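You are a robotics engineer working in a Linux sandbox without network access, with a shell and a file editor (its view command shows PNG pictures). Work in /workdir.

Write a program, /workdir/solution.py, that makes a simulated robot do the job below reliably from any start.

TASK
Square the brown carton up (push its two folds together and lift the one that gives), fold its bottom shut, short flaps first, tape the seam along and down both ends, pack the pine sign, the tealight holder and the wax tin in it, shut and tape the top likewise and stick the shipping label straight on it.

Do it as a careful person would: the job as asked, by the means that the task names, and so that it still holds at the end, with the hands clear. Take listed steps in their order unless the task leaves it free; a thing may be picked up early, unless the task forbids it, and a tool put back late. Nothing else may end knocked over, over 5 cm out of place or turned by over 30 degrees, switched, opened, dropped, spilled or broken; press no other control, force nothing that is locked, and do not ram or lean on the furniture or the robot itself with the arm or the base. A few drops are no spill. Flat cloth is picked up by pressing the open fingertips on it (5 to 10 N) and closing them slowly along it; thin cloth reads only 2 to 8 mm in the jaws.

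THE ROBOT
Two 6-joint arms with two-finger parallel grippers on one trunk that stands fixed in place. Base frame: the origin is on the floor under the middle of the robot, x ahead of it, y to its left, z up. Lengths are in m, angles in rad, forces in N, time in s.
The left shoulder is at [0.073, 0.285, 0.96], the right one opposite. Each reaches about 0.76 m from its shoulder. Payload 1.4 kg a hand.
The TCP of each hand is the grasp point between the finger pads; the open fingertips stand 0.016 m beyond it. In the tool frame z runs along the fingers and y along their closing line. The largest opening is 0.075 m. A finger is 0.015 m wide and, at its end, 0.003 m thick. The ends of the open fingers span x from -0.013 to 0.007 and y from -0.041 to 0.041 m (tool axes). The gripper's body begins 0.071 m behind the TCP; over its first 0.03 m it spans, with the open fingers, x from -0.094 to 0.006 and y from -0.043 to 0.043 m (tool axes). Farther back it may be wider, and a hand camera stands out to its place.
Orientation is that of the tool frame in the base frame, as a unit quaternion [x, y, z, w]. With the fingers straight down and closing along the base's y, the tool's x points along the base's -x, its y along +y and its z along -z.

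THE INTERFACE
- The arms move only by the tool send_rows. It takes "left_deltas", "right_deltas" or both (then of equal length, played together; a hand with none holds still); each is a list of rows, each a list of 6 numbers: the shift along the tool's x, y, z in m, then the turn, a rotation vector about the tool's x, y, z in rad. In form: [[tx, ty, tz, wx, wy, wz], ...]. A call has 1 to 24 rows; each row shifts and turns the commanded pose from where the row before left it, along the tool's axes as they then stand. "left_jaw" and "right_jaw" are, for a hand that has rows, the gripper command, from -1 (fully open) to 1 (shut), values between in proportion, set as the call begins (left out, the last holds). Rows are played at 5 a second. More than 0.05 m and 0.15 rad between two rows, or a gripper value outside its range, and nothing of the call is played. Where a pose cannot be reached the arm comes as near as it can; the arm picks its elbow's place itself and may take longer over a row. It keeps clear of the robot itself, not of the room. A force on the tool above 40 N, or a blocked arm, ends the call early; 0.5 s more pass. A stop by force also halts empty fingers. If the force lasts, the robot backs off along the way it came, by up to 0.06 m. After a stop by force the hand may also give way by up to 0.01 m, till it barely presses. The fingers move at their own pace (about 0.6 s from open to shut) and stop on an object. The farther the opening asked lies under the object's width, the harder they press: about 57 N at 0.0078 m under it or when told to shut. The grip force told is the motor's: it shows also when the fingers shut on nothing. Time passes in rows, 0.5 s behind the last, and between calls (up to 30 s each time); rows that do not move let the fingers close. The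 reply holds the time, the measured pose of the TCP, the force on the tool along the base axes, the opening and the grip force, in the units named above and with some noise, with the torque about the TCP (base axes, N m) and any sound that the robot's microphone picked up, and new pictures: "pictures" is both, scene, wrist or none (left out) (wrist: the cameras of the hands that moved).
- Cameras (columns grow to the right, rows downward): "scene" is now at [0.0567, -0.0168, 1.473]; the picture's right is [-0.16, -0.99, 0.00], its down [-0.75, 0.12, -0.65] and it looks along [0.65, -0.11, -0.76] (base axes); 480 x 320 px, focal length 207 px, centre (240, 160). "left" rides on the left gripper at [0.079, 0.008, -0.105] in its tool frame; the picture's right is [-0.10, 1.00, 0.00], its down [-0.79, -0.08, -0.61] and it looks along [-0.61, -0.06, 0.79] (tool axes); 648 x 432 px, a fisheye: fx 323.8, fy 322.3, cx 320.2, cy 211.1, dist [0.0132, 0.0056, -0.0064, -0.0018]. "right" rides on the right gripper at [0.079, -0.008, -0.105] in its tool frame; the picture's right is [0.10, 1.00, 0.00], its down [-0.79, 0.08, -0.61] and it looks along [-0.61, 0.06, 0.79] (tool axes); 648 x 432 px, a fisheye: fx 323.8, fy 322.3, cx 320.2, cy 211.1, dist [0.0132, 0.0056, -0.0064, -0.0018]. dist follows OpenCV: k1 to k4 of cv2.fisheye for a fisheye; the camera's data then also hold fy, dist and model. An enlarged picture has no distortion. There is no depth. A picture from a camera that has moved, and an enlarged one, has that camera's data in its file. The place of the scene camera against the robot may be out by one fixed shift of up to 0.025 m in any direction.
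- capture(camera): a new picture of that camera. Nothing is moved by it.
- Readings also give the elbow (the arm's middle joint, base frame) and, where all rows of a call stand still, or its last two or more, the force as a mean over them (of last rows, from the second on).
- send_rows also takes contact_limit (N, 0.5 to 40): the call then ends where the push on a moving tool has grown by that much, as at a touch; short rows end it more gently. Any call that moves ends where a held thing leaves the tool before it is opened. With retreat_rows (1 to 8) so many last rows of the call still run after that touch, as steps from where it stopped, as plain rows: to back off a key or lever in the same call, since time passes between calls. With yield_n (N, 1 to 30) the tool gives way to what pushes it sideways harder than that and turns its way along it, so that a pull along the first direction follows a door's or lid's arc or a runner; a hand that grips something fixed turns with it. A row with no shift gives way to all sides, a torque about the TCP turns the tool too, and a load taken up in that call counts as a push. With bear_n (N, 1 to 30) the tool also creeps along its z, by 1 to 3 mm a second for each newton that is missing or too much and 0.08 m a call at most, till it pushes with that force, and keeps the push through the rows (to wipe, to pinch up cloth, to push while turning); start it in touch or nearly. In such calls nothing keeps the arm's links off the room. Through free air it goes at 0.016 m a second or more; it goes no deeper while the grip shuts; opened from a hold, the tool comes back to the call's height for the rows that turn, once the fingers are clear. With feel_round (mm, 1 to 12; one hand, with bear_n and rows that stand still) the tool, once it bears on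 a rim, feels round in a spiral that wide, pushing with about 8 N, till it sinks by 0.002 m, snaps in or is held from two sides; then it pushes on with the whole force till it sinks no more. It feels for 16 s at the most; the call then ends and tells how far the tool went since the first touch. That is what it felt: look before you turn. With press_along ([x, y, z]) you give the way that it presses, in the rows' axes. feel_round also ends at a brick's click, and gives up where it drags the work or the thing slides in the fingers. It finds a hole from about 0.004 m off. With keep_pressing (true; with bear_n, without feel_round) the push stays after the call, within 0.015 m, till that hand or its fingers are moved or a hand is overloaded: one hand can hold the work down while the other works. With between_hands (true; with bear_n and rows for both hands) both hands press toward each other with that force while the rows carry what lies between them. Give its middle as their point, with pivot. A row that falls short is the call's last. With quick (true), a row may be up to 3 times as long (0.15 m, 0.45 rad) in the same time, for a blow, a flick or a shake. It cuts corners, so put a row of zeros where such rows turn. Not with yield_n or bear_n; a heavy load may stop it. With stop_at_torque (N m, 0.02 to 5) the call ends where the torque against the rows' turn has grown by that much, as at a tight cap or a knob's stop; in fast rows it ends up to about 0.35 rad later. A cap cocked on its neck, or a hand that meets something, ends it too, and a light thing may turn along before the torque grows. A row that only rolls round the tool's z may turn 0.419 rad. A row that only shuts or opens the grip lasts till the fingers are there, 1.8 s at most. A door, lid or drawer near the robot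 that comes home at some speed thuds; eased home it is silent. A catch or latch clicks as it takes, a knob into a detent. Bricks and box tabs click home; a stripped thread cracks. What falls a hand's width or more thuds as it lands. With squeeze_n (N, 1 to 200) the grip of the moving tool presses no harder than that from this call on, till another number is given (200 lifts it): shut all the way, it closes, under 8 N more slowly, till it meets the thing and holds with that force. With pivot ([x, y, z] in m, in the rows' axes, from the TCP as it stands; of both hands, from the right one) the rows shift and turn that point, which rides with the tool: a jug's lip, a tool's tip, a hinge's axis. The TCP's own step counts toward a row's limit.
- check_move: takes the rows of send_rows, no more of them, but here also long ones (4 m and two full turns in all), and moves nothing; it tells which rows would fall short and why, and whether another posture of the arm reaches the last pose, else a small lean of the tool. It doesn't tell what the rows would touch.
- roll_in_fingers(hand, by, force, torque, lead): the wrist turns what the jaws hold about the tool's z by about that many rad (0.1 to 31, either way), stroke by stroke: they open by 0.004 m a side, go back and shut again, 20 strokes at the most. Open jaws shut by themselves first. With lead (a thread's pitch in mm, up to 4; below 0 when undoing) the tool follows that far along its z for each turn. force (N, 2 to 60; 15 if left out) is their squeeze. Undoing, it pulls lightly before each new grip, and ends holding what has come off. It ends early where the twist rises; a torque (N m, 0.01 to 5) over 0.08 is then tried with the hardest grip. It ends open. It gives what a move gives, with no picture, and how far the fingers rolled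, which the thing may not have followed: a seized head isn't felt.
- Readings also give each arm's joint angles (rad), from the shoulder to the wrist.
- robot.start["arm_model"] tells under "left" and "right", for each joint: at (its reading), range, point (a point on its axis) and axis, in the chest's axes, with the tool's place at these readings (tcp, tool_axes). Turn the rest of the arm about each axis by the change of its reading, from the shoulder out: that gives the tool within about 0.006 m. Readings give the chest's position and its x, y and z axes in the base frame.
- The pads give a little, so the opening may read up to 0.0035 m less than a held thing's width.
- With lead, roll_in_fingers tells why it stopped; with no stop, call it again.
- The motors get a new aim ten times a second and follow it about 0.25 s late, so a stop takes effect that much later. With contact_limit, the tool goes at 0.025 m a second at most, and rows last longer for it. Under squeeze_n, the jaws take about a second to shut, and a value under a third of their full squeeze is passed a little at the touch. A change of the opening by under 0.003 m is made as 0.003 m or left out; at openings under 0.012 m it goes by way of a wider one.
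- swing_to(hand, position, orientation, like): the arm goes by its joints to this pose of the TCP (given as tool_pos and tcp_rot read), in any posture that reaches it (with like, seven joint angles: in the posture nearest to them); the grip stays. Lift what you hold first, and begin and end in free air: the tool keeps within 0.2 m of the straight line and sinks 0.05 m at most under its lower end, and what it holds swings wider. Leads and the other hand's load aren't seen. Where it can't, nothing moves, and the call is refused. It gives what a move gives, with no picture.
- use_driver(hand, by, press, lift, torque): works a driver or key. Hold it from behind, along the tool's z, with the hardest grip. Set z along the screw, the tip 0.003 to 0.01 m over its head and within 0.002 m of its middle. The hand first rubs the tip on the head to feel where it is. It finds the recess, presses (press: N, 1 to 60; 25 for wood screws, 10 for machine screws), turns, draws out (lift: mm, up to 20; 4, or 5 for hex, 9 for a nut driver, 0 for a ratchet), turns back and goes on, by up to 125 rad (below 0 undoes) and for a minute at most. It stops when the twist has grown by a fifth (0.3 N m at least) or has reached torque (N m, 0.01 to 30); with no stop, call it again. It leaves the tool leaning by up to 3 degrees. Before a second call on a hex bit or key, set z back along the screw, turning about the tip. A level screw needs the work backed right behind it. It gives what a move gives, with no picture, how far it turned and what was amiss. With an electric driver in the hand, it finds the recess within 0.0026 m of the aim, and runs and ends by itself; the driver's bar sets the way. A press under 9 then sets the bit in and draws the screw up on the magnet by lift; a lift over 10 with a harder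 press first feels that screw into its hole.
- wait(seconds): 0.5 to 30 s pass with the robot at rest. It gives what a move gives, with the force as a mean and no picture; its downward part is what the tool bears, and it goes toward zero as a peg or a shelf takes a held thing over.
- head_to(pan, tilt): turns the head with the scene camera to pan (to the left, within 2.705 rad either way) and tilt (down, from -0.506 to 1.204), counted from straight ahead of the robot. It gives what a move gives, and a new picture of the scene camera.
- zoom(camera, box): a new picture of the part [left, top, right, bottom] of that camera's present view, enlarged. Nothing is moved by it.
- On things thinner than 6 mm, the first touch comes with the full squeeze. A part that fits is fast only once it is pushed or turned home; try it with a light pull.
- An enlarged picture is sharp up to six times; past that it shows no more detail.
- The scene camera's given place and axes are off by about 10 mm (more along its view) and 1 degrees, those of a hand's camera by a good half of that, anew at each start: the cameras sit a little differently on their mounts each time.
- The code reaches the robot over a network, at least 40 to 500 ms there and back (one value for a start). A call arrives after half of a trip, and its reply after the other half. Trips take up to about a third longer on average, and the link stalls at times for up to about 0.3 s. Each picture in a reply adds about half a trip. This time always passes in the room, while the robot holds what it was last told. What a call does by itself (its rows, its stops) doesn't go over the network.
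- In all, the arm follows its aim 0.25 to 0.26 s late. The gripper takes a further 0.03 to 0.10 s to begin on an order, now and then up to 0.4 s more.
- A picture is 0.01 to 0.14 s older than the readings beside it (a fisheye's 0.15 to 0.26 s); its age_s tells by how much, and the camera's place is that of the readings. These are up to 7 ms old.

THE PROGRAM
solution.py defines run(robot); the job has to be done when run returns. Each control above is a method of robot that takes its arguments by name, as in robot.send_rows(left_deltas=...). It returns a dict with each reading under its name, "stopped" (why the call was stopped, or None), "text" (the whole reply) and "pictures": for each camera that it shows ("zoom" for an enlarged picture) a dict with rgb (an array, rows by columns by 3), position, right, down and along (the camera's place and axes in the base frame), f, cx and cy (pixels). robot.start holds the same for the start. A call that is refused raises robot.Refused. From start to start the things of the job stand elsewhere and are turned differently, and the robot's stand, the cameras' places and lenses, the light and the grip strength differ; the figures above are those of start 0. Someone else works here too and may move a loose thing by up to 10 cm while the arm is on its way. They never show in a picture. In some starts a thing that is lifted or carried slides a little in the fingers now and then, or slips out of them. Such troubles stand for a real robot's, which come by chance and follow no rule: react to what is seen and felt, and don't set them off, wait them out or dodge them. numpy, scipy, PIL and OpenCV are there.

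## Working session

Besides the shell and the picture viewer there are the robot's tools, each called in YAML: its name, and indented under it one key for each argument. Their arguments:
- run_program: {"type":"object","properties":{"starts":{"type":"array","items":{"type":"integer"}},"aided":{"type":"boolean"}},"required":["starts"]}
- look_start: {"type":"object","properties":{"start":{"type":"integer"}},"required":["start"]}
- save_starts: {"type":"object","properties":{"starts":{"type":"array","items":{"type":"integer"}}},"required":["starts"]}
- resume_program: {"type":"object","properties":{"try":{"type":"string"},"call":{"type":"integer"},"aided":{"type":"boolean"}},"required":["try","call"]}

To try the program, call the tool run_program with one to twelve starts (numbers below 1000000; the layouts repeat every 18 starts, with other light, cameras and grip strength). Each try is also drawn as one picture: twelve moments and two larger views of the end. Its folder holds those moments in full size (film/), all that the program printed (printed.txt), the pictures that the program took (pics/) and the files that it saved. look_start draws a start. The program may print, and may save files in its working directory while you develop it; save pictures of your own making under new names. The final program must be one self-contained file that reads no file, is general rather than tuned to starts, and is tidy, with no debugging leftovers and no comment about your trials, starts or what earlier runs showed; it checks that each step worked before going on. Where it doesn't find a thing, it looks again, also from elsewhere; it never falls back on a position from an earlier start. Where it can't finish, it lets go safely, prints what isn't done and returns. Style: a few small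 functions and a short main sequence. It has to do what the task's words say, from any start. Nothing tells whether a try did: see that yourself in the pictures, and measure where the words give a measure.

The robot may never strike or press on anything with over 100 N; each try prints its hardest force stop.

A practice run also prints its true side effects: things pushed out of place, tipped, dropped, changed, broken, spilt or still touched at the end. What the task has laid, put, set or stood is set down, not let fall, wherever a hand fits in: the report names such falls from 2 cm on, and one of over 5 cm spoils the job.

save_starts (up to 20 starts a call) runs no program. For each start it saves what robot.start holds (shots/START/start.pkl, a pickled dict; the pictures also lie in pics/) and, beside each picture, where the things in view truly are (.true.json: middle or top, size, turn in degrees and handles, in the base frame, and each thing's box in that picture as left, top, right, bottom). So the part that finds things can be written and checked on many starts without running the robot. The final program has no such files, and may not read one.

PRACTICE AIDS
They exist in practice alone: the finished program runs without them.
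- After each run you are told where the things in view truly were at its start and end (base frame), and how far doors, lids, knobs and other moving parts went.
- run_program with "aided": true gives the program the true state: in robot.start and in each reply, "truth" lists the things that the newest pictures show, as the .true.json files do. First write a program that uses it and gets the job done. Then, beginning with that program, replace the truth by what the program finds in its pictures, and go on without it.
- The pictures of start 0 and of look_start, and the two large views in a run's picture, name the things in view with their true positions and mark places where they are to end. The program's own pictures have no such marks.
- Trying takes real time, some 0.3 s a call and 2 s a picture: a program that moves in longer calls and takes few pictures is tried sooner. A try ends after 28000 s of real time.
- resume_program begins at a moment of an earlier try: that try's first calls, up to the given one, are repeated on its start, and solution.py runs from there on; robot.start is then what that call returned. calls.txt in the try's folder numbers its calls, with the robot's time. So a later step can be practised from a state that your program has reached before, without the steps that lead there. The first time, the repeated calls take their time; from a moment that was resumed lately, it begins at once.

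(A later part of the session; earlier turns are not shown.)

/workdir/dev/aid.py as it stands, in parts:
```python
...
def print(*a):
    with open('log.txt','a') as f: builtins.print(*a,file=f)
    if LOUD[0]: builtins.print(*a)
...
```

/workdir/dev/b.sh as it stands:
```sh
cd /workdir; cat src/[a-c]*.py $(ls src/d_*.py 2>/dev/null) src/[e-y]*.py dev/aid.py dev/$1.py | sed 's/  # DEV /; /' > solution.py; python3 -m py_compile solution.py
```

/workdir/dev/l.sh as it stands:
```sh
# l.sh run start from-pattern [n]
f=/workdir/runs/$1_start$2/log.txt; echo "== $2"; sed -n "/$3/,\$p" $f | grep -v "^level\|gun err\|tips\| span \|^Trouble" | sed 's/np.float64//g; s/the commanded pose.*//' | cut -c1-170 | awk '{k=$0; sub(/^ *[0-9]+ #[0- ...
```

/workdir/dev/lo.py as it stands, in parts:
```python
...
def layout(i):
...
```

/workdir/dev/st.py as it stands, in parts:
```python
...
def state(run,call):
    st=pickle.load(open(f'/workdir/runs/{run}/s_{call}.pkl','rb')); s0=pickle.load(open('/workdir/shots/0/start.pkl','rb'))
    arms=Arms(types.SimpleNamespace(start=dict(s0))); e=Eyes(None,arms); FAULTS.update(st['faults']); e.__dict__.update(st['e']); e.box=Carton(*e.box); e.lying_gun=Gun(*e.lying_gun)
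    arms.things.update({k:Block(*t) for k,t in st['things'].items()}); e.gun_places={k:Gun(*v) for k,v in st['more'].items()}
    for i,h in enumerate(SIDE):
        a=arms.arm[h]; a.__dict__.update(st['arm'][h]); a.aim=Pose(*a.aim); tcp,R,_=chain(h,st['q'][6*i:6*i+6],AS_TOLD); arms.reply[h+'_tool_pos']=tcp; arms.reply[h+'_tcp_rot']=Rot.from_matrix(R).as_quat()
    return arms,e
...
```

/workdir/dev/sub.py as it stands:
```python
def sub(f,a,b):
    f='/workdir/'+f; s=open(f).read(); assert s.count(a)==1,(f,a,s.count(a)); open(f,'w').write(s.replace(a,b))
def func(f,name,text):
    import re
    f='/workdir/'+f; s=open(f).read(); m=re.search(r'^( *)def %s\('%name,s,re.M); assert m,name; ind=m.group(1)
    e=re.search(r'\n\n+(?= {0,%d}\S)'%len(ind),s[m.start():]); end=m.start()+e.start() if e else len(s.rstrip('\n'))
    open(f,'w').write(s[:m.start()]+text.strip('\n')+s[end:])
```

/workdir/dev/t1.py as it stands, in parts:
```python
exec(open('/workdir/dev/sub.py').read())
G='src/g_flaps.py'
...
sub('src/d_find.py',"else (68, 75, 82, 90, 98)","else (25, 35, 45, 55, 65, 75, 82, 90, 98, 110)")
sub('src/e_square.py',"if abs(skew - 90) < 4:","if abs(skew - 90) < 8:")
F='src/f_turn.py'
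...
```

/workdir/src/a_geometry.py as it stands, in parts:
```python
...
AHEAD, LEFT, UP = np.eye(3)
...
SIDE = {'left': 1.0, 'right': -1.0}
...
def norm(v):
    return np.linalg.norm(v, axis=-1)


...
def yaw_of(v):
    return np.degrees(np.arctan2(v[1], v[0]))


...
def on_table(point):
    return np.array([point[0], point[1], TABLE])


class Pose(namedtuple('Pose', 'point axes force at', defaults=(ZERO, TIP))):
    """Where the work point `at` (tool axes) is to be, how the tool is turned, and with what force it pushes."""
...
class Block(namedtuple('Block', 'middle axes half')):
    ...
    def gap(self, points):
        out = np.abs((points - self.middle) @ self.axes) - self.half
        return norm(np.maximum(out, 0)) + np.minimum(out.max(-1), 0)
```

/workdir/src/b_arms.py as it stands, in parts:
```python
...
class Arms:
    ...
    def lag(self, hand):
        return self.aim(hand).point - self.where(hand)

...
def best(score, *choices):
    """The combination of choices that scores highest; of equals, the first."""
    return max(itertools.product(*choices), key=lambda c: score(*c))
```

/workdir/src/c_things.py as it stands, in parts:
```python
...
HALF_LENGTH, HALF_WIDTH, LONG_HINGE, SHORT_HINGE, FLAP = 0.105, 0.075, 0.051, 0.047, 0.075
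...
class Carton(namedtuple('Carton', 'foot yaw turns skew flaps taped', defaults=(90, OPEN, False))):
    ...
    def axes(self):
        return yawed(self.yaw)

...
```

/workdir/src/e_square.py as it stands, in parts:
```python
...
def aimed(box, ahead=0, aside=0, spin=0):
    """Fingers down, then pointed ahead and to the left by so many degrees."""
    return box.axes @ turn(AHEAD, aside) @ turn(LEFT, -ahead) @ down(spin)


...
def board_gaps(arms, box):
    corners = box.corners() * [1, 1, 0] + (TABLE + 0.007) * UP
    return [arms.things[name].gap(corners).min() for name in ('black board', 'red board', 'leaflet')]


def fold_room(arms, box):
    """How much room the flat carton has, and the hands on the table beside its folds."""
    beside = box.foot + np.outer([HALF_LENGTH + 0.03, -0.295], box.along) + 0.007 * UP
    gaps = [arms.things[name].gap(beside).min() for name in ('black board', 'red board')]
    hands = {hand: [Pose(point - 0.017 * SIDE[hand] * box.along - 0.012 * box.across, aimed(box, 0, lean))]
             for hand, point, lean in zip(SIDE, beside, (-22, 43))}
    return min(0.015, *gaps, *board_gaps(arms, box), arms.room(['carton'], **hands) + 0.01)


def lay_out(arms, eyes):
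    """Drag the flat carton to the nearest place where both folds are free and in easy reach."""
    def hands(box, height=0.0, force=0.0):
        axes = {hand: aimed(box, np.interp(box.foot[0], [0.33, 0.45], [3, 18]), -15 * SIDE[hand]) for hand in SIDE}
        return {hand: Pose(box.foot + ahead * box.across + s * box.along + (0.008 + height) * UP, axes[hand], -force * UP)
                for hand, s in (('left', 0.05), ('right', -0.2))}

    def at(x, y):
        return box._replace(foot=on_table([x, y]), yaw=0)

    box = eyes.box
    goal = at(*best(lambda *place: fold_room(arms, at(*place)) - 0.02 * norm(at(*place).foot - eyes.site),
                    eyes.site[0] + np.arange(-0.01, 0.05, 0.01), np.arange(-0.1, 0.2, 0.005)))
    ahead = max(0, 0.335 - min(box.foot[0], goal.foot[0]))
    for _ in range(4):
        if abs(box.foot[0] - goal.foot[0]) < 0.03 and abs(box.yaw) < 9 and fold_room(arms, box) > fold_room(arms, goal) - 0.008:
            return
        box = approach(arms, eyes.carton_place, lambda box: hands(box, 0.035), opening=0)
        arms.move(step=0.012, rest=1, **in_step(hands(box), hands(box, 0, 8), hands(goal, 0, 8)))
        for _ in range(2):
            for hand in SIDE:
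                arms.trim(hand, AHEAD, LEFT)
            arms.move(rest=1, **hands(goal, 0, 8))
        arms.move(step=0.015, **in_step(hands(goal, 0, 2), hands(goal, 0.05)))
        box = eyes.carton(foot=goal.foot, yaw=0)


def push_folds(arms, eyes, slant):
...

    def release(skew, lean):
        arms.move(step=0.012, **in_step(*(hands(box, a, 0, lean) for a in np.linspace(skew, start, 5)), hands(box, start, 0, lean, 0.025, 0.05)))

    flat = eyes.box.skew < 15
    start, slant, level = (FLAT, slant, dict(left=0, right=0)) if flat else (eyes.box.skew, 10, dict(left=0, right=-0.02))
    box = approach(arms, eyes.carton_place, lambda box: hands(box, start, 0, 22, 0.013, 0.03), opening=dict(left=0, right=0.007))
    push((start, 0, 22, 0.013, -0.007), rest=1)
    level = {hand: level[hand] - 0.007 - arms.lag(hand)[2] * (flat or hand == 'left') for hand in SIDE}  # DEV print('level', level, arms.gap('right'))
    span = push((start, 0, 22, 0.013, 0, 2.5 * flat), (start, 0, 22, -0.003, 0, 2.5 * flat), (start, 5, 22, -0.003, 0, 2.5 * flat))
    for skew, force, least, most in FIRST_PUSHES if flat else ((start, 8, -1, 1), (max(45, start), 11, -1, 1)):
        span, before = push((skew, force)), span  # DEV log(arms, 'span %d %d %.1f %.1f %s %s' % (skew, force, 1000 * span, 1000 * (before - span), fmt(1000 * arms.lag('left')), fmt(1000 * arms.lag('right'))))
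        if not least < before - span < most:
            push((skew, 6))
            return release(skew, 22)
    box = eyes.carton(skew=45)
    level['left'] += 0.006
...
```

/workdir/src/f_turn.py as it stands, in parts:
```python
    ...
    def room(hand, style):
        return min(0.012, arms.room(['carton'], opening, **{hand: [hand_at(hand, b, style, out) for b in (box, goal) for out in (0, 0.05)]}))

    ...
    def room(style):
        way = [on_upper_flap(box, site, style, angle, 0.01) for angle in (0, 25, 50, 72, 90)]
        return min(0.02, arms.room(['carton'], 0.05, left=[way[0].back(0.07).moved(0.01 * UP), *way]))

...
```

View /workdir/pics/a.png

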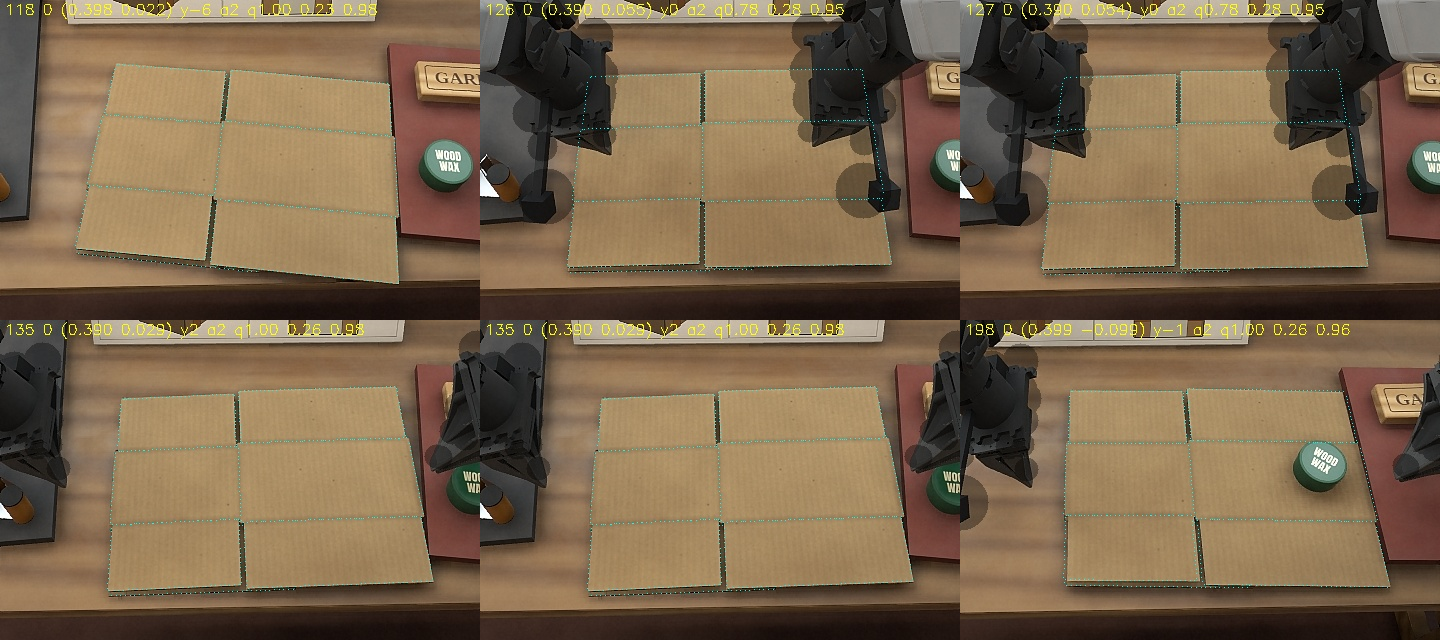

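```bash
cd /workdir; cat dev/st.py | head -30; grep -n "class Block" -A22 src/a_geometry.py; cat > /tmp/t.py <<'E'
exec(open('/workdir/dev/st.py').read())
arms,eyes=state('180_start101',126)
for k,t in arms.things.items(): print(k,t.middle,round(yaw_of(t.axes[:,0])),t.half)
for y in np.arange(0.0,0.13,0.01):
    box=eyes.box._replace(foot=on_table([0.39,y]),yaw=0)
    beside = box.foot + np.outer([HALF_LENGTH + 0.03, -0.295], box.along) + 0.007 * UP
    gaps = [arms.things[name].gap(beside).min() for name in ('black board', 'red board')]
    hands = {hand: [Pose(point - 0.017 * SIDE[hand] * box.along - 0.012 * box.across, aimed(box, 0, lean))] for hand, point, lean in zip(SIDE, beside, (-22, 43))}
    print('%.2f'%y,np.array(gaps),np.array(board_gaps(arms,box)),np.array([arms.room(['carton'],**{h:hands[h]}) for h in SIDE]))
E
python3 /tmp/t.py
```

```text
exec(open('/workdir/dev/off.py').read())
import types
def state(run,call):
    st=pickle.load(open(f'/workdir/runs/{run}/s_{call}.pkl','rb')); s0=pickle.load(open('/workdir/shots/0/start.pkl','rb'))
    arms=Arms(types.SimpleNamespace(start=dict(s0))); e=Eyes(None,arms); FAULTS.update(st['faults']); e.__dict__.update(st['e']); e.box=Carton(*e.box); e.lying_gun=Gun(*e.lying_gun)
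    arms.things.update({k:Block(*t) for k,t in st['things'].items()}); e.gun_places={k:Gun(*v) for k,v in st['more'].items()}
    for i,h in enumerate(SIDE):
        a=arms.arm[h]; a.__dict__.update(st['arm'][h]); a.aim=Pose(*a.aim); tcp,R,_=chain(h,st['q'][6*i:6*i+6],AS_TOLD); arms.reply[h+'_tool_pos']=tcp; arms.reply[h+'_tcp_rot']=Rot.from_matrix(R).as_quat()
    return arms,e
def why(arms,hand,poses,ignore=('carton',),opening=0):
    q,m=joints(hand,poses); b=balls(hand,q,opening,arms.arm[hand].held); lim=np.minimum(q-LOW,HIGH-q).min(0); n=balls(hand,q,opening,fault=AS_TOLD)
    out={'J%d'%(lim.argmin()+1):lim.min()/6,'reach':m.min()/6+1e-6,'table':(b[...,2]-TABLE-b[...,3]).min(),'plate':(PLATE.gap(b[...,:3])-b[...,3]).min(),'nplate':(PLATE.gap(n[...,:3])-n[...,3]).min(),'self':apart(b[...,:2,:],b[...,11:,:]).min()}
    out.update({n:(t.gap(b[...,:3])-b[...,3]).min() for n,t in arms.things.items() if n not in ignore}); k=min(out,key=out.get); return '%s %.0f'%(k[:6],1000*out[k])
def to_faces(box,b):
    F=box.faces(); d=b[...,None,:3]-F[:,0]; u=np.clip((d*F[:,1]).sum(-1)/(F[:,1]**2).sum(-1),0,1); v=np.clip((d*F[:,2]).sum(-1)/(F[:,2]**2).sum(-1),0,1)
    return norm(d-u[...,None]*F[:,1]-v[...,None]*F[:,2])-b[...,None,3]
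94:class Block(namedtuple('Block', 'middle axes half')):
95-    """A thing's bounding box."""
96-
97-    def corners(self, margin=0.0):
98-        return self.middle + list(itertools.product((-1, 1), repeat=3)) * (self.half + margin) @ self.axes.T
99-
100-    def gap(self, points):
101-        out = np.abs((points - self.middle) @ self.axes) - self.half
102-        return norm(np.maximum(out, 0)) + np.minimum(out.max(-1), 0)
103-
104-
black board [0.477 0.348 0.747] 5 [0.165 0.14  0.007]
red board [ 0.418 -0.337  0.747] 85 [0.1   0.13  0.007]
carton [ 0.39  -0.02   0.746] 0 [0.126 0.18  0.006]
feeder [0.553 0.427 0.792] 5 [0.069 0.06  0.037]
leaflet [ 0.764 -0.03   0.822] 0 [0.1   0.211 0.151]
pine sign [ 0.488 -0.344  0.764] 86 [0.07  0.025 0.009]
tealight holder [ 0.363 -0.382  0.775] 81 [0.026 0.026 0.02 ]
wax tin [ 0.374 -0.285  0.769] 85 [0.028 0.028 0.014]
gun [0.373 0.373 0.784] -79 [0.154 0.063 0.029]
0.00 [ 0.065 -0.007] [ 0.091 -0.007  0.084] [ 0.017 -0.016]
0.01 [ 0.055 -0.007] [ 0.081 -0.007  0.084] [ 0.008 -0.019]
0.02 [ 0.046 -0.007] [ 0.071 -0.006  0.084] [ 0.001 -0.02 ]
0.03 [ 0.036 -0.007] [0.061 0.004 0.084] [-0.001 -0.021]
0.04 [ 0.026 -0.007] [0.051 0.014 0.084] [-0.01  -0.022]
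0.05 [ 0.016 -0.007] [0.041 0.024 0.084] [-0.015 -0.012]
0.06 [ 0.006 -0.001] [0.031 0.034 0.084] [-0.015 -0.01 ]
0.07 [-0.004  0.009] [0.021 0.044 0.084] [-0.022 -0.011]
0.08 [-0.007  0.019] [0.011 0.054 0.084] [-0.03  -0.009]
0.09 [-0.007  0.029] [0.001 0.064 0.084] [-0.03  -0.002]
0.10 [-0.007  0.039] [-0.007  0.074  0.084] [-0.03  -0.002]
0.11 [-0.007  0.049] [-0.007  0.084  0.085] [-0.035 -0.002]
0.12 [-0.007  0.059] [-0.007  0.094  0.085] [-0.035 -0.001]
```

```bash
cd /workdir; cat dev/lo.py; grep -n "def gun_stand" -B1 -A22 src/h_tape.py; for d in runs/180_* runs/173_* runs/168_* runs/162_* runs/155_* runs/150_*; do s=${d##*start}; echo "$((s%18)) $(basename $d) $(grep -m1 "^level" $d/log.txt | sed 's/np.float64//g' | python3 -c "import sys,re; print([round(1000*float(x)) for x in re.findall(r'\(([-\d.e]+)\)',sys.stdin.read())])") n=$(grep -c '> push_folds' $d/log.txt)"; done | sort -n | tr '\n' ';'
```

```text
exec(open('/workdir/dev/off.py').read())
import json,types
def layout(i):
    st=pickle.load(open(f'/workdir/shots/{i}/start.pkl','rb')); arms=Arms(types.SimpleNamespace(start=st)); e=Eyes(None,arms)
    try:
        d=pickle.load(open(f'/workdir/dev/lay{i}.pkl','rb'))
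    except FileNotFoundError:
        th={}
        for c in ('scene','left','right'):
            for t in json.load(open(f'/workdir/shots/{i}/pics/000_{c}.true.json'))['things']: th.setdefault(t['name'],t)
        v=View(st['pictures']['scene'],np.zeros(6),None,e.hidden()); t=th['brown carton inside']; yaw=t['yaw']+90; c=on_table(np.array(t['top'])+0.045*yawed(yaw)[:,0]); box=Carton(c,yaw,0,2)
        T=arms.things
        def seen(name,size,col,near,swing,add):
            if name in th: return {'centre':th[name]['centre'],'yaw':th[name]['yaw']}
            x=fit(v,slab(size,TABLE),col,[*v.peak(col,BOARD,0.22,near,(0.28,0.32))[:2],0],0.08,swing); print('(seen',name,x.round(2),')'); return {'centre':x,'yaw':x[2]-add}
        b=seen('black work board',BLACK_BOARD,'black',(0.5,0.38),30,90); r=seen('red work board',RED_BOARD,'maroon',(0.45,-0.4),90,0)
        T['black board']=board=standing([*b['centre'][:2],b['yaw']+90],BLACK_BOARD,TABLE); T['red board']=standing([*r['centre'][:2],r['yaw']],RED_BOARD,TABLE)
        T['feeder']=Block(board.middle + board.axes @ [0.083, 0.072, 0.045], board.axes, np.array([0.069, 0.06, 0.0375]))
        T['leaflet']=leaflet(fit(v, leaflet_shape, 'grey', [box.middle[0] + 0.2, box.middle[1], 0], 0.13, 5))
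        stand=gun_stand(arms); T['gun']=stand.block()
        d=dict(things={k:tuple(t) for k,t in T.items()},edge=table_edge(v,box.middle),box=tuple(box),stand=tuple(stand),th=th); pickle.dump(d,open(f'/workdir/dev/lay{i}.pkl','wb'))
    arms.things.update({k:Block(*t) for k,t in d['things'].items()}); e.table_edge=d['edge']; e.box=Carton(*d['box']); e.site=choose_site(arms,e.box); e.stand=Gun(*d['stand']); e.th=d['th']
    r=arms.things['red board']
    for n,(u,v) in {'pine sign':(0,0),'tealight holder':(0,0),'wax tin':(0,0)}.items():
        if n in e.th: arms.things[n]=true_block(e.th[n])
    return arms,e
def why(arms,hand,poses,ignore=('carton',),opening=0):
    q,m=joints(hand,poses); b=balls(hand,q,opening,arms.arm[hand].held); lim=np.minimum(q-LOW,HIGH-q).min(0)
    out={'J%d'%(lim.argmin()+1):lim.min()/6,'reach':m.min()/6+1e-6,'table':(b[...,2]-TABLE-b[...,3]).min(),'plate':(PLATE.gap(b[...,:3])-b[...,3]).min(),'self':apart(b[...,:2,:],b[...,11:,:]).min()}
    out.update({n:(t.gap(b[...,:3])-b[...,3]).min() for n,t in arms.things.items() if n not in ignore}); k=min(out,key=out.get); return '%s %.0f'%(k[:5],1000*out[k])
40-
41:def gun_stand(arms):
42-    """Where the gun waits between jobs: across the free end of its board, so that both holds reach it."""
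43-    board, feeder = arms.things['black board'], arms.things['feeder']
44-
45-    def lying(yaw, ahead, aside):
46-        return lying_gun([*(board.middle + board.axes @ [ahead, aside, 0])[:2], yaw])
47-
48-    def room(*place):
49-        gun = lying(*place)
50-        body = gun.roller + GUN_BALLS[:, :3] @ gun.axes.T
51-        return min(hold_room(arms, CARRY_HOLDS[0], gun), hold_room(arms, WORK_HOLD, gun), (feeder.gap(body) - GUN_BALLS[:, 3]).min() - 0.004)
52-
53-    return lying(*best(room, (-80, -90, -70, -100), (-0.085, -0.065, -0.045), (0.09, 0.065, 0.04, 0.01)))
54-
55-
56-def roller_at(box, hold, along, height, lean, push=0.0, press=0.0):
57-    """The gun upright in the seam's plane, its handle leaning toward the left end."""
58-    nose, way = -cos(lean) * UP - sin(lean) * box.along, cos(lean) * box.along - sin(lean) * UP
59-    gun = Gun(box.top + along * box.along + height * UP, np.column_stack([nose, -way, np.cross(way, nose)]))
60-    return hold.pose(gun, push * box.along - press * UP)
61-
62-
63-def sight_gun(arms, eyes, hold):
0 150_start0 [4, 5] n=1;0 155_start0 [4, 4] n=1;0 173_start0 [2, 3] n=1;1 162_start1 [2, 0] n=1;1 168_start1 [2, 0] n=1;1 173_start1 [2, 0] n=1;2 162_start2 [-2, 1] n=1;2 168_start2 [-2, 1] n=1;3 150_start3 [0, 0] n=1;4 150_start4 [4, 2] n=1;4 155_start4 [4, 2] n=1;5 162_start5 [2, 1] n=4;5 168_start5 [2, 0] n=1;6 155_start6 [-3, 2] n=1;7 150_start7 [-1, -3] n=1;7 155_start7 [-2, -3] n=1;7 162_start7 [-1, -3] n=1;7 168_start7 [-2, -3] n=1;7 173_start7 [-2, -4] n=1;8 162_start8 [5, 2] n=1;9 150_start9 [-1, 0] n=1;10 150_start10 [-2, 28] n=8;10 155_start10 [-3, 1] n=1;10 162_start10 [-3, 1] n=2;10 180_start100 [-3, 2] n=1;11 168_start11 [4, 15] n=1;11 173_start11 [0, 13] n=1;11 180_start101 [0, 16] n=12;12 168_start12 [2, -1] n=1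;12 180_start102 [4, 1] n=1;13 168_start13 [3, 3] n=1;13 180_start103 [3, 5] n=1;14 150_start14 [-1, 1] n=1;14 155_start14 [-1, 1] n=1;14 162_start14 [0, 2] n=1;14 168_start14 [-1, 0] n=1;14 173_start14 [-1, 1] n=1;14 180_start104 [-1, 1] n=1;15 155_start15 [4, 6] n=1;15 162_start15 [4, 7] n=2;15 180_start105 [2, 5] n=1;16 150_start16 [1, -3] n=1;16 155_start16 [1, -3] n=1;16 180_start106 [1, -1] n=1;17 173_start17 [0, -1] n=1;17 180_start107 [1, 0] n=1;
```

```bash
cd /workdir; python3 - <<'E'
exec(open('/workdir/dev/sub.py').read())
func('src/e_square.py','fold_room','''def fold_room(arms, box):
    """How much room the flat carton has, and the hands on the table beside its folds."""
    folds = box.foot + np.outer([HALF_LENGTH, -0.255], box.along) + 0.007 * UP
    gaps = [2 * (arms.things[name].gap(folds).min() - need) for name, need in (('black board', 0.03), ('red board', 0.052))]
    hands = {hand: [Pose(fold + out * box.along - 0.012 * box.across, aimed(box, 0, lean))]
             for hand, fold, out, lean in zip(SIDE, folds, (0.013, -0.023), (-22, 43))}
    return min(0.015, *gaps, *board_gaps(arms, box), arms.room(['carton'], **hands) + 0.01)
''')
sub('src/e_square.py',"level = {hand: level[hand] - 0.007 - arms.lag(hand)[2] * (flat or hand == 'left') for hand in SIDE}  # DEV print('level', level, arms.gap('right'))",
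 "level = {hand: min(0.005, level[hand] - 0.007 - arms.lag(hand)[2] * (flat or hand == 'left')) for hand in SIDE}  # DEV print('level', [round(-7 - 1000 * arms.lag(h)[2]) for h in SIDE], arms.gap('right'))")
sub('src/e_square.py',"np.arange(-0.1, 0.2, 0.005)))","np.arange(-0.1, 0.2, 0.004)))")
E
sh dev/b.sh m1; cat > /tmp/t.py <<'E'
exec(open('/workdir/dev/lo.py').read())
for i in range(18):
    arms,eyes=layout(i); box=eyes.box
    at=lambda x,y: box._replace(foot=on_table([x, y]), yaw=0)
    goal = at(*best(lambda *place: fold_room(arms, at(*place)) - 0.02 * norm(at(*place).foot - eyes.site), eyes.site[0] + np.arange(-0.01, 0.05, 0.01), np.arange(-0.1, 0.2, 0.004)))
    folds = goal.foot + np.outer([HALF_LENGTH, -0.255], goal.along) + 0.007 * UP
    print(i,goal.foot[:2],'%.3f %.3f'%(fold_room(arms,goal),fold_room(arms,box)),np.array([arms.things[n].gap(folds).min() for n in ('black board','red board')]))
E
python3 /tmp/t.py
```

```text
0 [0.377 0.028] 0.015 -0.063 [0.436 0.141]
1 [0.389 0.028] 0.015 -0.001 [0.062 0.104]
2 [ 0.383 -0.02 ] 0.015 -0.057 [0.05  0.124]
3 [0.366 0.088] 0.015 0.005 [0.092 0.114]
4 [ 0.44  -0.012] 0.015 -0.081 [0.047 0.121]
5 [0.378 0.056] 0.015 0.015 [0.147 0.086]
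6 [0.4   0.028] 0.015 -0.008 [0.099 0.111]
7 [ 0.406 -0.016] 0.015 0.015 [0.039 0.085]
8 [0.37  0.068] 0.015 0.013 [0.099 0.088]
9 [0.372 0.012] 0.007 -0.034 [0.061 0.058]
10 [0.365 0.156] 0.012 -0.001 [0.082 0.094]
11 [0.42  0.072] -0.005 -0.102 [0.027 0.052]
12 [0.388 0.016] 0.015 0.013 [0.077 0.127]
13 [ 0.386 -0.036] 0.012 -0.074 [0.036 0.081]
14 [0.36 0.  ] 0.015 0.015 [0.045 0.09 ]
15 [ 0.37  -0.012] 0.003 -0.020 [0.033 0.125]
16 [0.36 0.06] 0.011 -0.019 [0.062 0.079]
17 [ 0.42  -0.028] 0.011 0.002 [0.074 0.059]
```

```bash
cd /workdir; sh dev/l.sh 180 104 "STEP 12" 44; cat src/g_flaps.py | sed -n 1,105p
```

```text
== 104
 824 #430 STEP 12 folding the short top flaps
 824 #431 BOX 3 (0.354 -0.076) y-0 a90[  3  -1 -27 -23] Q 1.00 0.14 0.89
 824 #433 BOX 3 (0.354 -0.077) y0 a90[  3  -1 -27 -23] Q 1.00 0.14 0.90
 836 #437 BOX 3 (0.354 -0.077) y-0 a90[  3  -1 -27 -23] Q 1.00 0.14 0.91
 854 #447 BOX 3 (0.355 -0.073) y4 a90[ 3 -1  3 98] TRUE 3 (0.356 -0.077) y5 a92[ 0 -1 93 97] Q 0.92 0.13 0.87
 854 #448 BOX 3 (0.355 -0.073) y4 a90[ 3 -1  3 98] TRUE 3 (0.356 -0.077) y5 a92[ 0 -1 93 97] Q 0.92 0.13 0.83
 854 #449 BOX 3 (0.355 -0.074) y4 a90[ 3 -1  3 98] TRUE 3 (0.356 -0.077) y5 a92[ 0 -1 93 97] Q 0.92 0.13 0.86
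 854 #450 BOX 3 (0.355 -0.074) y4 a90[ 3 -1  3 98] TRUE 3 (0.356 -0.077) y5 a92[ 0 -1 93 97]
 866 #452 BOX 3 (0.356 -0.074) y4 a90[ 3 -1  3 98] TRUE 3 (0.356 -0.077) y5 a92[ 0 -1 93 97] Q 1.00 0.12 0.89
 866 #453 BOX 3 (0.356 -0.074) y4 a90[ 3 -1  3 98] TRUE 3 (0.356 -0.077) y5 a92[ 0 -1 93 97] Q 1.00 0.12 0.86
 885 #462 BOX 3 (0.355 -0.070) y4 a90[  3  -2  83 102] TRUE 3 (0.356 -0.074) y5 a92[  0  -1  99 100] Q 0.93 0.14 0.86
 885 #463 BOX 3 (0.355 -0.070) y4 a90[  3  -2  83 102] TRUE 3 (0.356 -0.074) y5 a92[  0  -1  99 100]
 885 #464 BOX 3 (0.355 -0.070) y4 a90[  3  -2  83 102] TRUE 3 (0.356 -0.074) y5 a92[  0  -1  99 100] Q 0.93 0.14 0.86
 885 #465 BOX 3 (0.355 -0.070) y4 a90[  3  -2  83 102] TRUE 3 (0.356 -0.074) y5 a92[  0  -1  99 100]
 894 #467 BOX 3 (0.355 -0.070) y4 a90[  3  -2  83 102] TRUE 3 (0.356 -0.074) y5 a92[  0  -1  99 100] Q 0.87 0.14 0.87
 894 #468 BOX 3 (0.355 -0.070) y4 a90[  3  -2  83 102] TRUE 3 (0.356 -0.074) y5 a92[  0  -1  99 100]
 913 #477 BOX 3 (0.356 -0.069) y3 a90[  1  -1  85 101] TRUE 3 (0.356 -0.072) y4 a92[  0  -1 102 102] Q 0.93 0.13 0.85
 913 #478 BOX 3 (0.356 -0.069) y3 a90[  1  -1  85 101] TRUE 3 (0.356 -0.072) y4 a92[  0  -1 102 102]
 913 #479 BOX 3 (0.357 -0.069) y3 a90[  1  -1  85 101] TRUE 3 (0.356 -0.072) y4 a92[  0  -1 102 102] Q 0.92 0.12 0.86
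 913 #480 BOX 3 (0.357 -0.069) y3 a90[  1  -1  85 101] TRUE 3 (0.356 -0.072) y4 a92[  0  -1 102 102]
 922 #482 BOX 3 (0.357 -0.069) y3 a90[  1  -1  85 101] TRUE 3 (0.356 -0.072) y4 a92[  0  -1 102 102] Q 0.88 0.14 0.88
 922 #483 BOX 3 (0.357 -0.069) y3 a90[  1  -1  85 101] TRUE 3 (0.356 -0.072) y4 a92[  0  -1 102 102]
#491 T fold_short_flaps: the short flaps do not stay down
 940 #492 > let_go
 957 #505 BOX 3 (0.356 -0.068) y3 a90[  3  -1  83 101] ? Q 1.00 0.15 0.86
 957 #507 BOX 3 (0.356 -0.068) y3 a90[  3  -1  83 101] ? Q 1.00 0.14 0.85
 975 #511 BOX 3 (0.356 -0.067) y4 a90[  3  -1  83 101] TRUE 3 (0.357 -0.070) y5 a92[  0  -1 103 104] Q 0.88 0.13 0.84
 975 #512 BOX 3 (0.356 -0.067) y4 a90[  3  -1  83 101] TRUE 3 (0.357 -0.070) y5 a92[  0  -1 103 104]
 994 #521 BOX 3 (0.357 -0.064) y3 a90[  1  -1  88 103] TRUE 3 (0.357 -0.067) y4 a92[  0  -1 104 104] Q 0.93 0.14 0.83
 994 #522 BOX 3 (0.357 -0.064) y3 a90[  1  -1  88 103] TRUE 3 (0.357 -0.068) y4 a92[  0  -1 104 104]
 994 #523 BOX 3 (0.358 -0.064) y3 a90[  1  -1  88 103] TRUE 3 (0.357 -0.068) y4 a92[  0  -1 104 104] Q 0.93 0.13 0.84
 994 #524 BOX 3 (0.358 -0.064) y3 a90[  1  -1  88 103] TRUE 3 (0.357 -0.068) y4 a92[  0  -1 104 104]
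1002 #526 BOX 3 (0.358 -0.064) y3 a90[  1  -1  88 103] TRUE 3 (0.357 -0.067) y4 a92[  0  -1 104 104] Q 0.87 0.13 0.86
1002 #527 BOX 3 (0.358 -0.064) y3 a90[  1  -1  88 103] TRUE 3 (0.357 -0.067) y4 a92[  0  -1 104 104]
1020 #536 BOX 3 (0.358 -0.061) y2 a90[  1   0  88 102] TRUE 3 (0.358 -0.064) y4 a92[  0  -1 104 105] Q 0.94 0.13 0.84
1020 #537 BOX 3 (0.358 -0.061) y2 a90[  1   0  88 102] TRUE 3 (0.358 -0.064) y4 a92[  0  -1 104 105]
1020 #538 BOX 3 (0.358 -0.061) y2 a90[  1   0  88 102] TRUE 3 (0.358 -0.064) y4 a92[  0  -1 104 105] Q 0.94 0.14 0.84
1020 #539 BOX 3 (0.358 -0.061) y2 a90[  1   0  88 102] TRUE 3 (0.358 -0.064) y4 a92[  0  -1 104 105]
1029 #541 BOX 3 (0.358 -0.061) y2 a90[  1   0  88 102] TRUE 3 (0.358 -0.064) y4 a92[  0  -1 104 105] Q 0.89 0.14 0.85
1029 #542 BOX 3 (0.358 -0.061) y2 a90[  1   0  88 102] TRUE 3 (0.358 -0.064) y4 a92[  0  -1 104 105]
1048 #551 BOX 3 (0.359 -0.059) y2 a90[  0   0  88 102] TRUE 3 (0.359 -0.062) y4 a92[  0  -1 105 105] Q 0.93 0.14 0.85
1048 #552 BOX 3 (0.359 -0.059) y2 a90[  0   0  88 102] TRUE 3 (0.359 -0.062) y4 a92[  0  -1 105 105]
1048 #553 BOX 3 (0.359 -0.059) y2 a90[  0   0  88 102] TRUE 3 (0.359 -0.062) y4 a92[  0  -1 105 105] Q 0.93 0.14 0.85
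1048 #554 BOX 3 (0.359 -0.059) y2 a90[  0   0  88 102] TRUE 3 (0.359 -0.062) y4 a92[  0  -1 105 105]
# ---------------------------------------------------------------- the flaps

TAPING_YAW = -27


def on_flap(box, flap, angle, reach, out=0.0):
    """A point on a flap's outer face with the flap folded in by angle, the way to its free edge, and its normal."""
    side = 1 if flap in (NEAR, RIGHT_END) else -1
    if flap in (NEAR, FAR):
        inward, hinge = side * box.across, LONG_HINGE * UP - side * HALF_WIDTH * box.across
    else:
        inward, hinge = side * yawed(box.skew - 90) @ box.along, SHORT_HINGE * UP - side * HALF_LENGTH * box.along
    edgeward, normal = cos(angle) * UP + sin(angle) * inward, sin(angle) * UP - cos(angle) * inward
    return box.middle + hinge - CARD / 2 * inward + reach * edgeward + (0.002 + out) * normal, edgeward, normal


def ease_short_flaps(arms, eyes, foot, bends):
    """Pinch both short flaps, bring the carton to a place by them, lean it over if it is askew, and bend their
    stiff creases outward: pushed in unbent, they would fold the carton flat again."""
    def pinch(hand, box, angle, height=0.0):
        point, edgeward, normal = on_flap(box, LEFT_END if hand == 'left' else RIGHT_END, angle, 0.047, -0.002)
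        across = SIDE[hand] * np.cross(normal, edgeward)
        edgeward = cos(max(angle, 0)) * edgeward + sin(max(angle, 0)) * normal
        return Pose(point + height * edgeward, frame(sin(ahead) * across - cos(ahead) * edgeward, -across))

    def hands(box, angle=None, height=0.0):
        return {hand: pinch(hand, box, box.flaps[flap] if angle is None else angle, height) for hand, flap in (('left', LEFT_END), ('right', RIGHT_END))}

    ahead = np.interp(max(eyes.carton().foot[0], foot[0]), [0.33, 0.45], [18, 35])
    box = approach(arms, eyes.carton_place, lambda box: hands(box, None, 0.055), opening=0.05)
    arms.reach(**hands(box))
    arms.grip(left=0, right=0)
    expect(all(0.0005 < arms.gap(hand) < 0.008 for hand in SIDE), 'a short flap is not between the fingers')
    way = [box._replace(foot=box.foot + k * (foot - box.foot), yaw=(1 - k) * box.yaw, skew=box.skew + k * (90 - box.skew)) for k in (0.33, 0.67, 1)]
    arms.move(step=0.012, **in_step(*map(hands, way)))
    if box.skew < 86:
        for leans, rest in (((14, 28, 42, 55), 6), ((42, 28, 14, 0), 0)):
            arms.move(step=0.008, rest=rest, **in_step(*(hands(way[-1]._replace(yaw=-lean / 2, skew=90 + lean)) for lean in leans)))
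    arms.move(step=0.006, rest=2, **in_step(*(hands(way[-1], angle, -0.004) for angle in np.linspace(0, bends[0], 5))))
    arms.move(step=0.008, rest=1, **in_step(*(hands(way[-1], angle) for angle in np.linspace(*bends, 5))))
    arms.grip(left=0.03, right=0.03)
    arms.move(step=0.015, **hands(way[-1], bends[1], 0.06))
    eyes.foresee(foot=foot, yaw=0, skew=90, flaps=(*box.flaps[:2], min(bends[1], 0), min(bends[1], 0)))


def ease_bottom(arms, eyes):
    ease_short_flaps(arms, eyes, eyes.site, (-45, -6))


def fold_short_flaps(arms, eyes):
    """Bend both short flaps right down into the carton, so that they stay down when let go.
    The first push is brisk and made with spread fingers, so that the carton does not slip out sideways."""
    def finger(hand, box, angle, force=0.0, out=0.0):
        point, _, normal = on_flap(box, LEFT_END if hand == 'left' else RIGHT_END, angle, np.interp(angle, [0, 60, 150], [0.062, 0.055, 0.045]), out)
        tilt = np.interp(angle, [0, 60, 90, 135, 150, 180], [29, 41, 50, 58, 64, 89])
        return touching(point, normal, leaning(hand, box._replace(yaw=box.yaw + box.skew - 90), tilt, 90), force)

    def hands(box, *how):
        return {hand: finger(hand, box, *how) for hand in SIDE}

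    for _ in range(4):
        box = eyes.carton()
        start = min(box.flaps[LEFT_END], box.flaps[RIGHT_END])
        if start > 88:
            return
        if abs(box.skew - 90) > 6 and max(box.flaps) < 30:
            arms.withdraw(*SIDE, by=0.06)
            arms.park()
            ease_bottom(arms, eyes)
            continue
        start = min(start, 45)
        box = approach(arms, eyes.carton_place, lambda box: hands(box, start, 0, 0.025), opening=0.06)
        arms.reach(**hands(box, start, 0, 0.004))
        eyes.or_else = [box]
        box = box._replace(yaw=box.yaw + (box.skew - 90) / 2, skew=90)
        arms.move(step=0.045, **in_step(hands(box, (start + 62) / 2, 2.4), hands(box, 62, 4.5)))
        arms.move(step=0.01, opening=0, **in_step(*(hands(box, a, 3) for a in range(75, 151, 15))))
        for hand in SIDE:
            arms.move(step=0.01, rest=2, **{hand: [finger(hand, box, a, 4) for a in (165, 178)]})
            arms.move(step=0.012, **{hand: [finger(hand, box, a, 3) for a in (165, 150)]})
        arms.move(step=0.015, **in_step(*(hands(box, a) for a in (135, 120, 105, 90, 75)), hands(box, 45, 0, 0.035)))
        eyes.foresee(yaw=box.yaw, skew=90, flaps=(0, 0, 97, 97))
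    raise Trouble('the short flaps do not stay down')


def on_seam(hand, box, along, across, force=0.0, height=0.0, toward=90):
    point = box.top + along * box.along + across * box.across + height * UP
    return Pose(point, leaning(hand, box, 45, toward), -force * UP, np.array([0.003, 0, 0.016]))


def tow(arms, eyes):
    """Pinch the standing carton's far flap and slide the carton by it to where it is taped."""
    def pinch(box, force=ZERO, lift=0.0):
        point = on_flap(box, FAR, angle, 0.058 + lift, -0.002)[0] - 0.045 * box.along
        return Pose(point, turn(box.along, -angle) @ leaning('right', box, tilt, 90), force, ZERO)

    arms.park()
    angle, tilt = eyes.carton().flaps[FAR], np.interp(max(eyes.box.foot[0], eyes.site[0]), [0.37, 0.45], [42, 28])
    held = box = approach(arms, eyes.carton_place, lambda box: dict(right=pinch(box, lift=0.045)), opening=np.interp(angle, [20, 50], [0.05, 0.035]))
    arms.reach(right=pinch(box))
    arms.grip(right=0)
    expect(0.0005 < arms.gap('right') < 0.008, 'the far flap is not between the fingers')
    for _ in range(3):
        held = held._replace(foot=held.foot + eyes.site - box.foot, yaw=held.yaw + TAPING_YAW - box.yaw)
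        arms.move(step=0.012, rest=1, right=pinch(held, -2 * UP))
```

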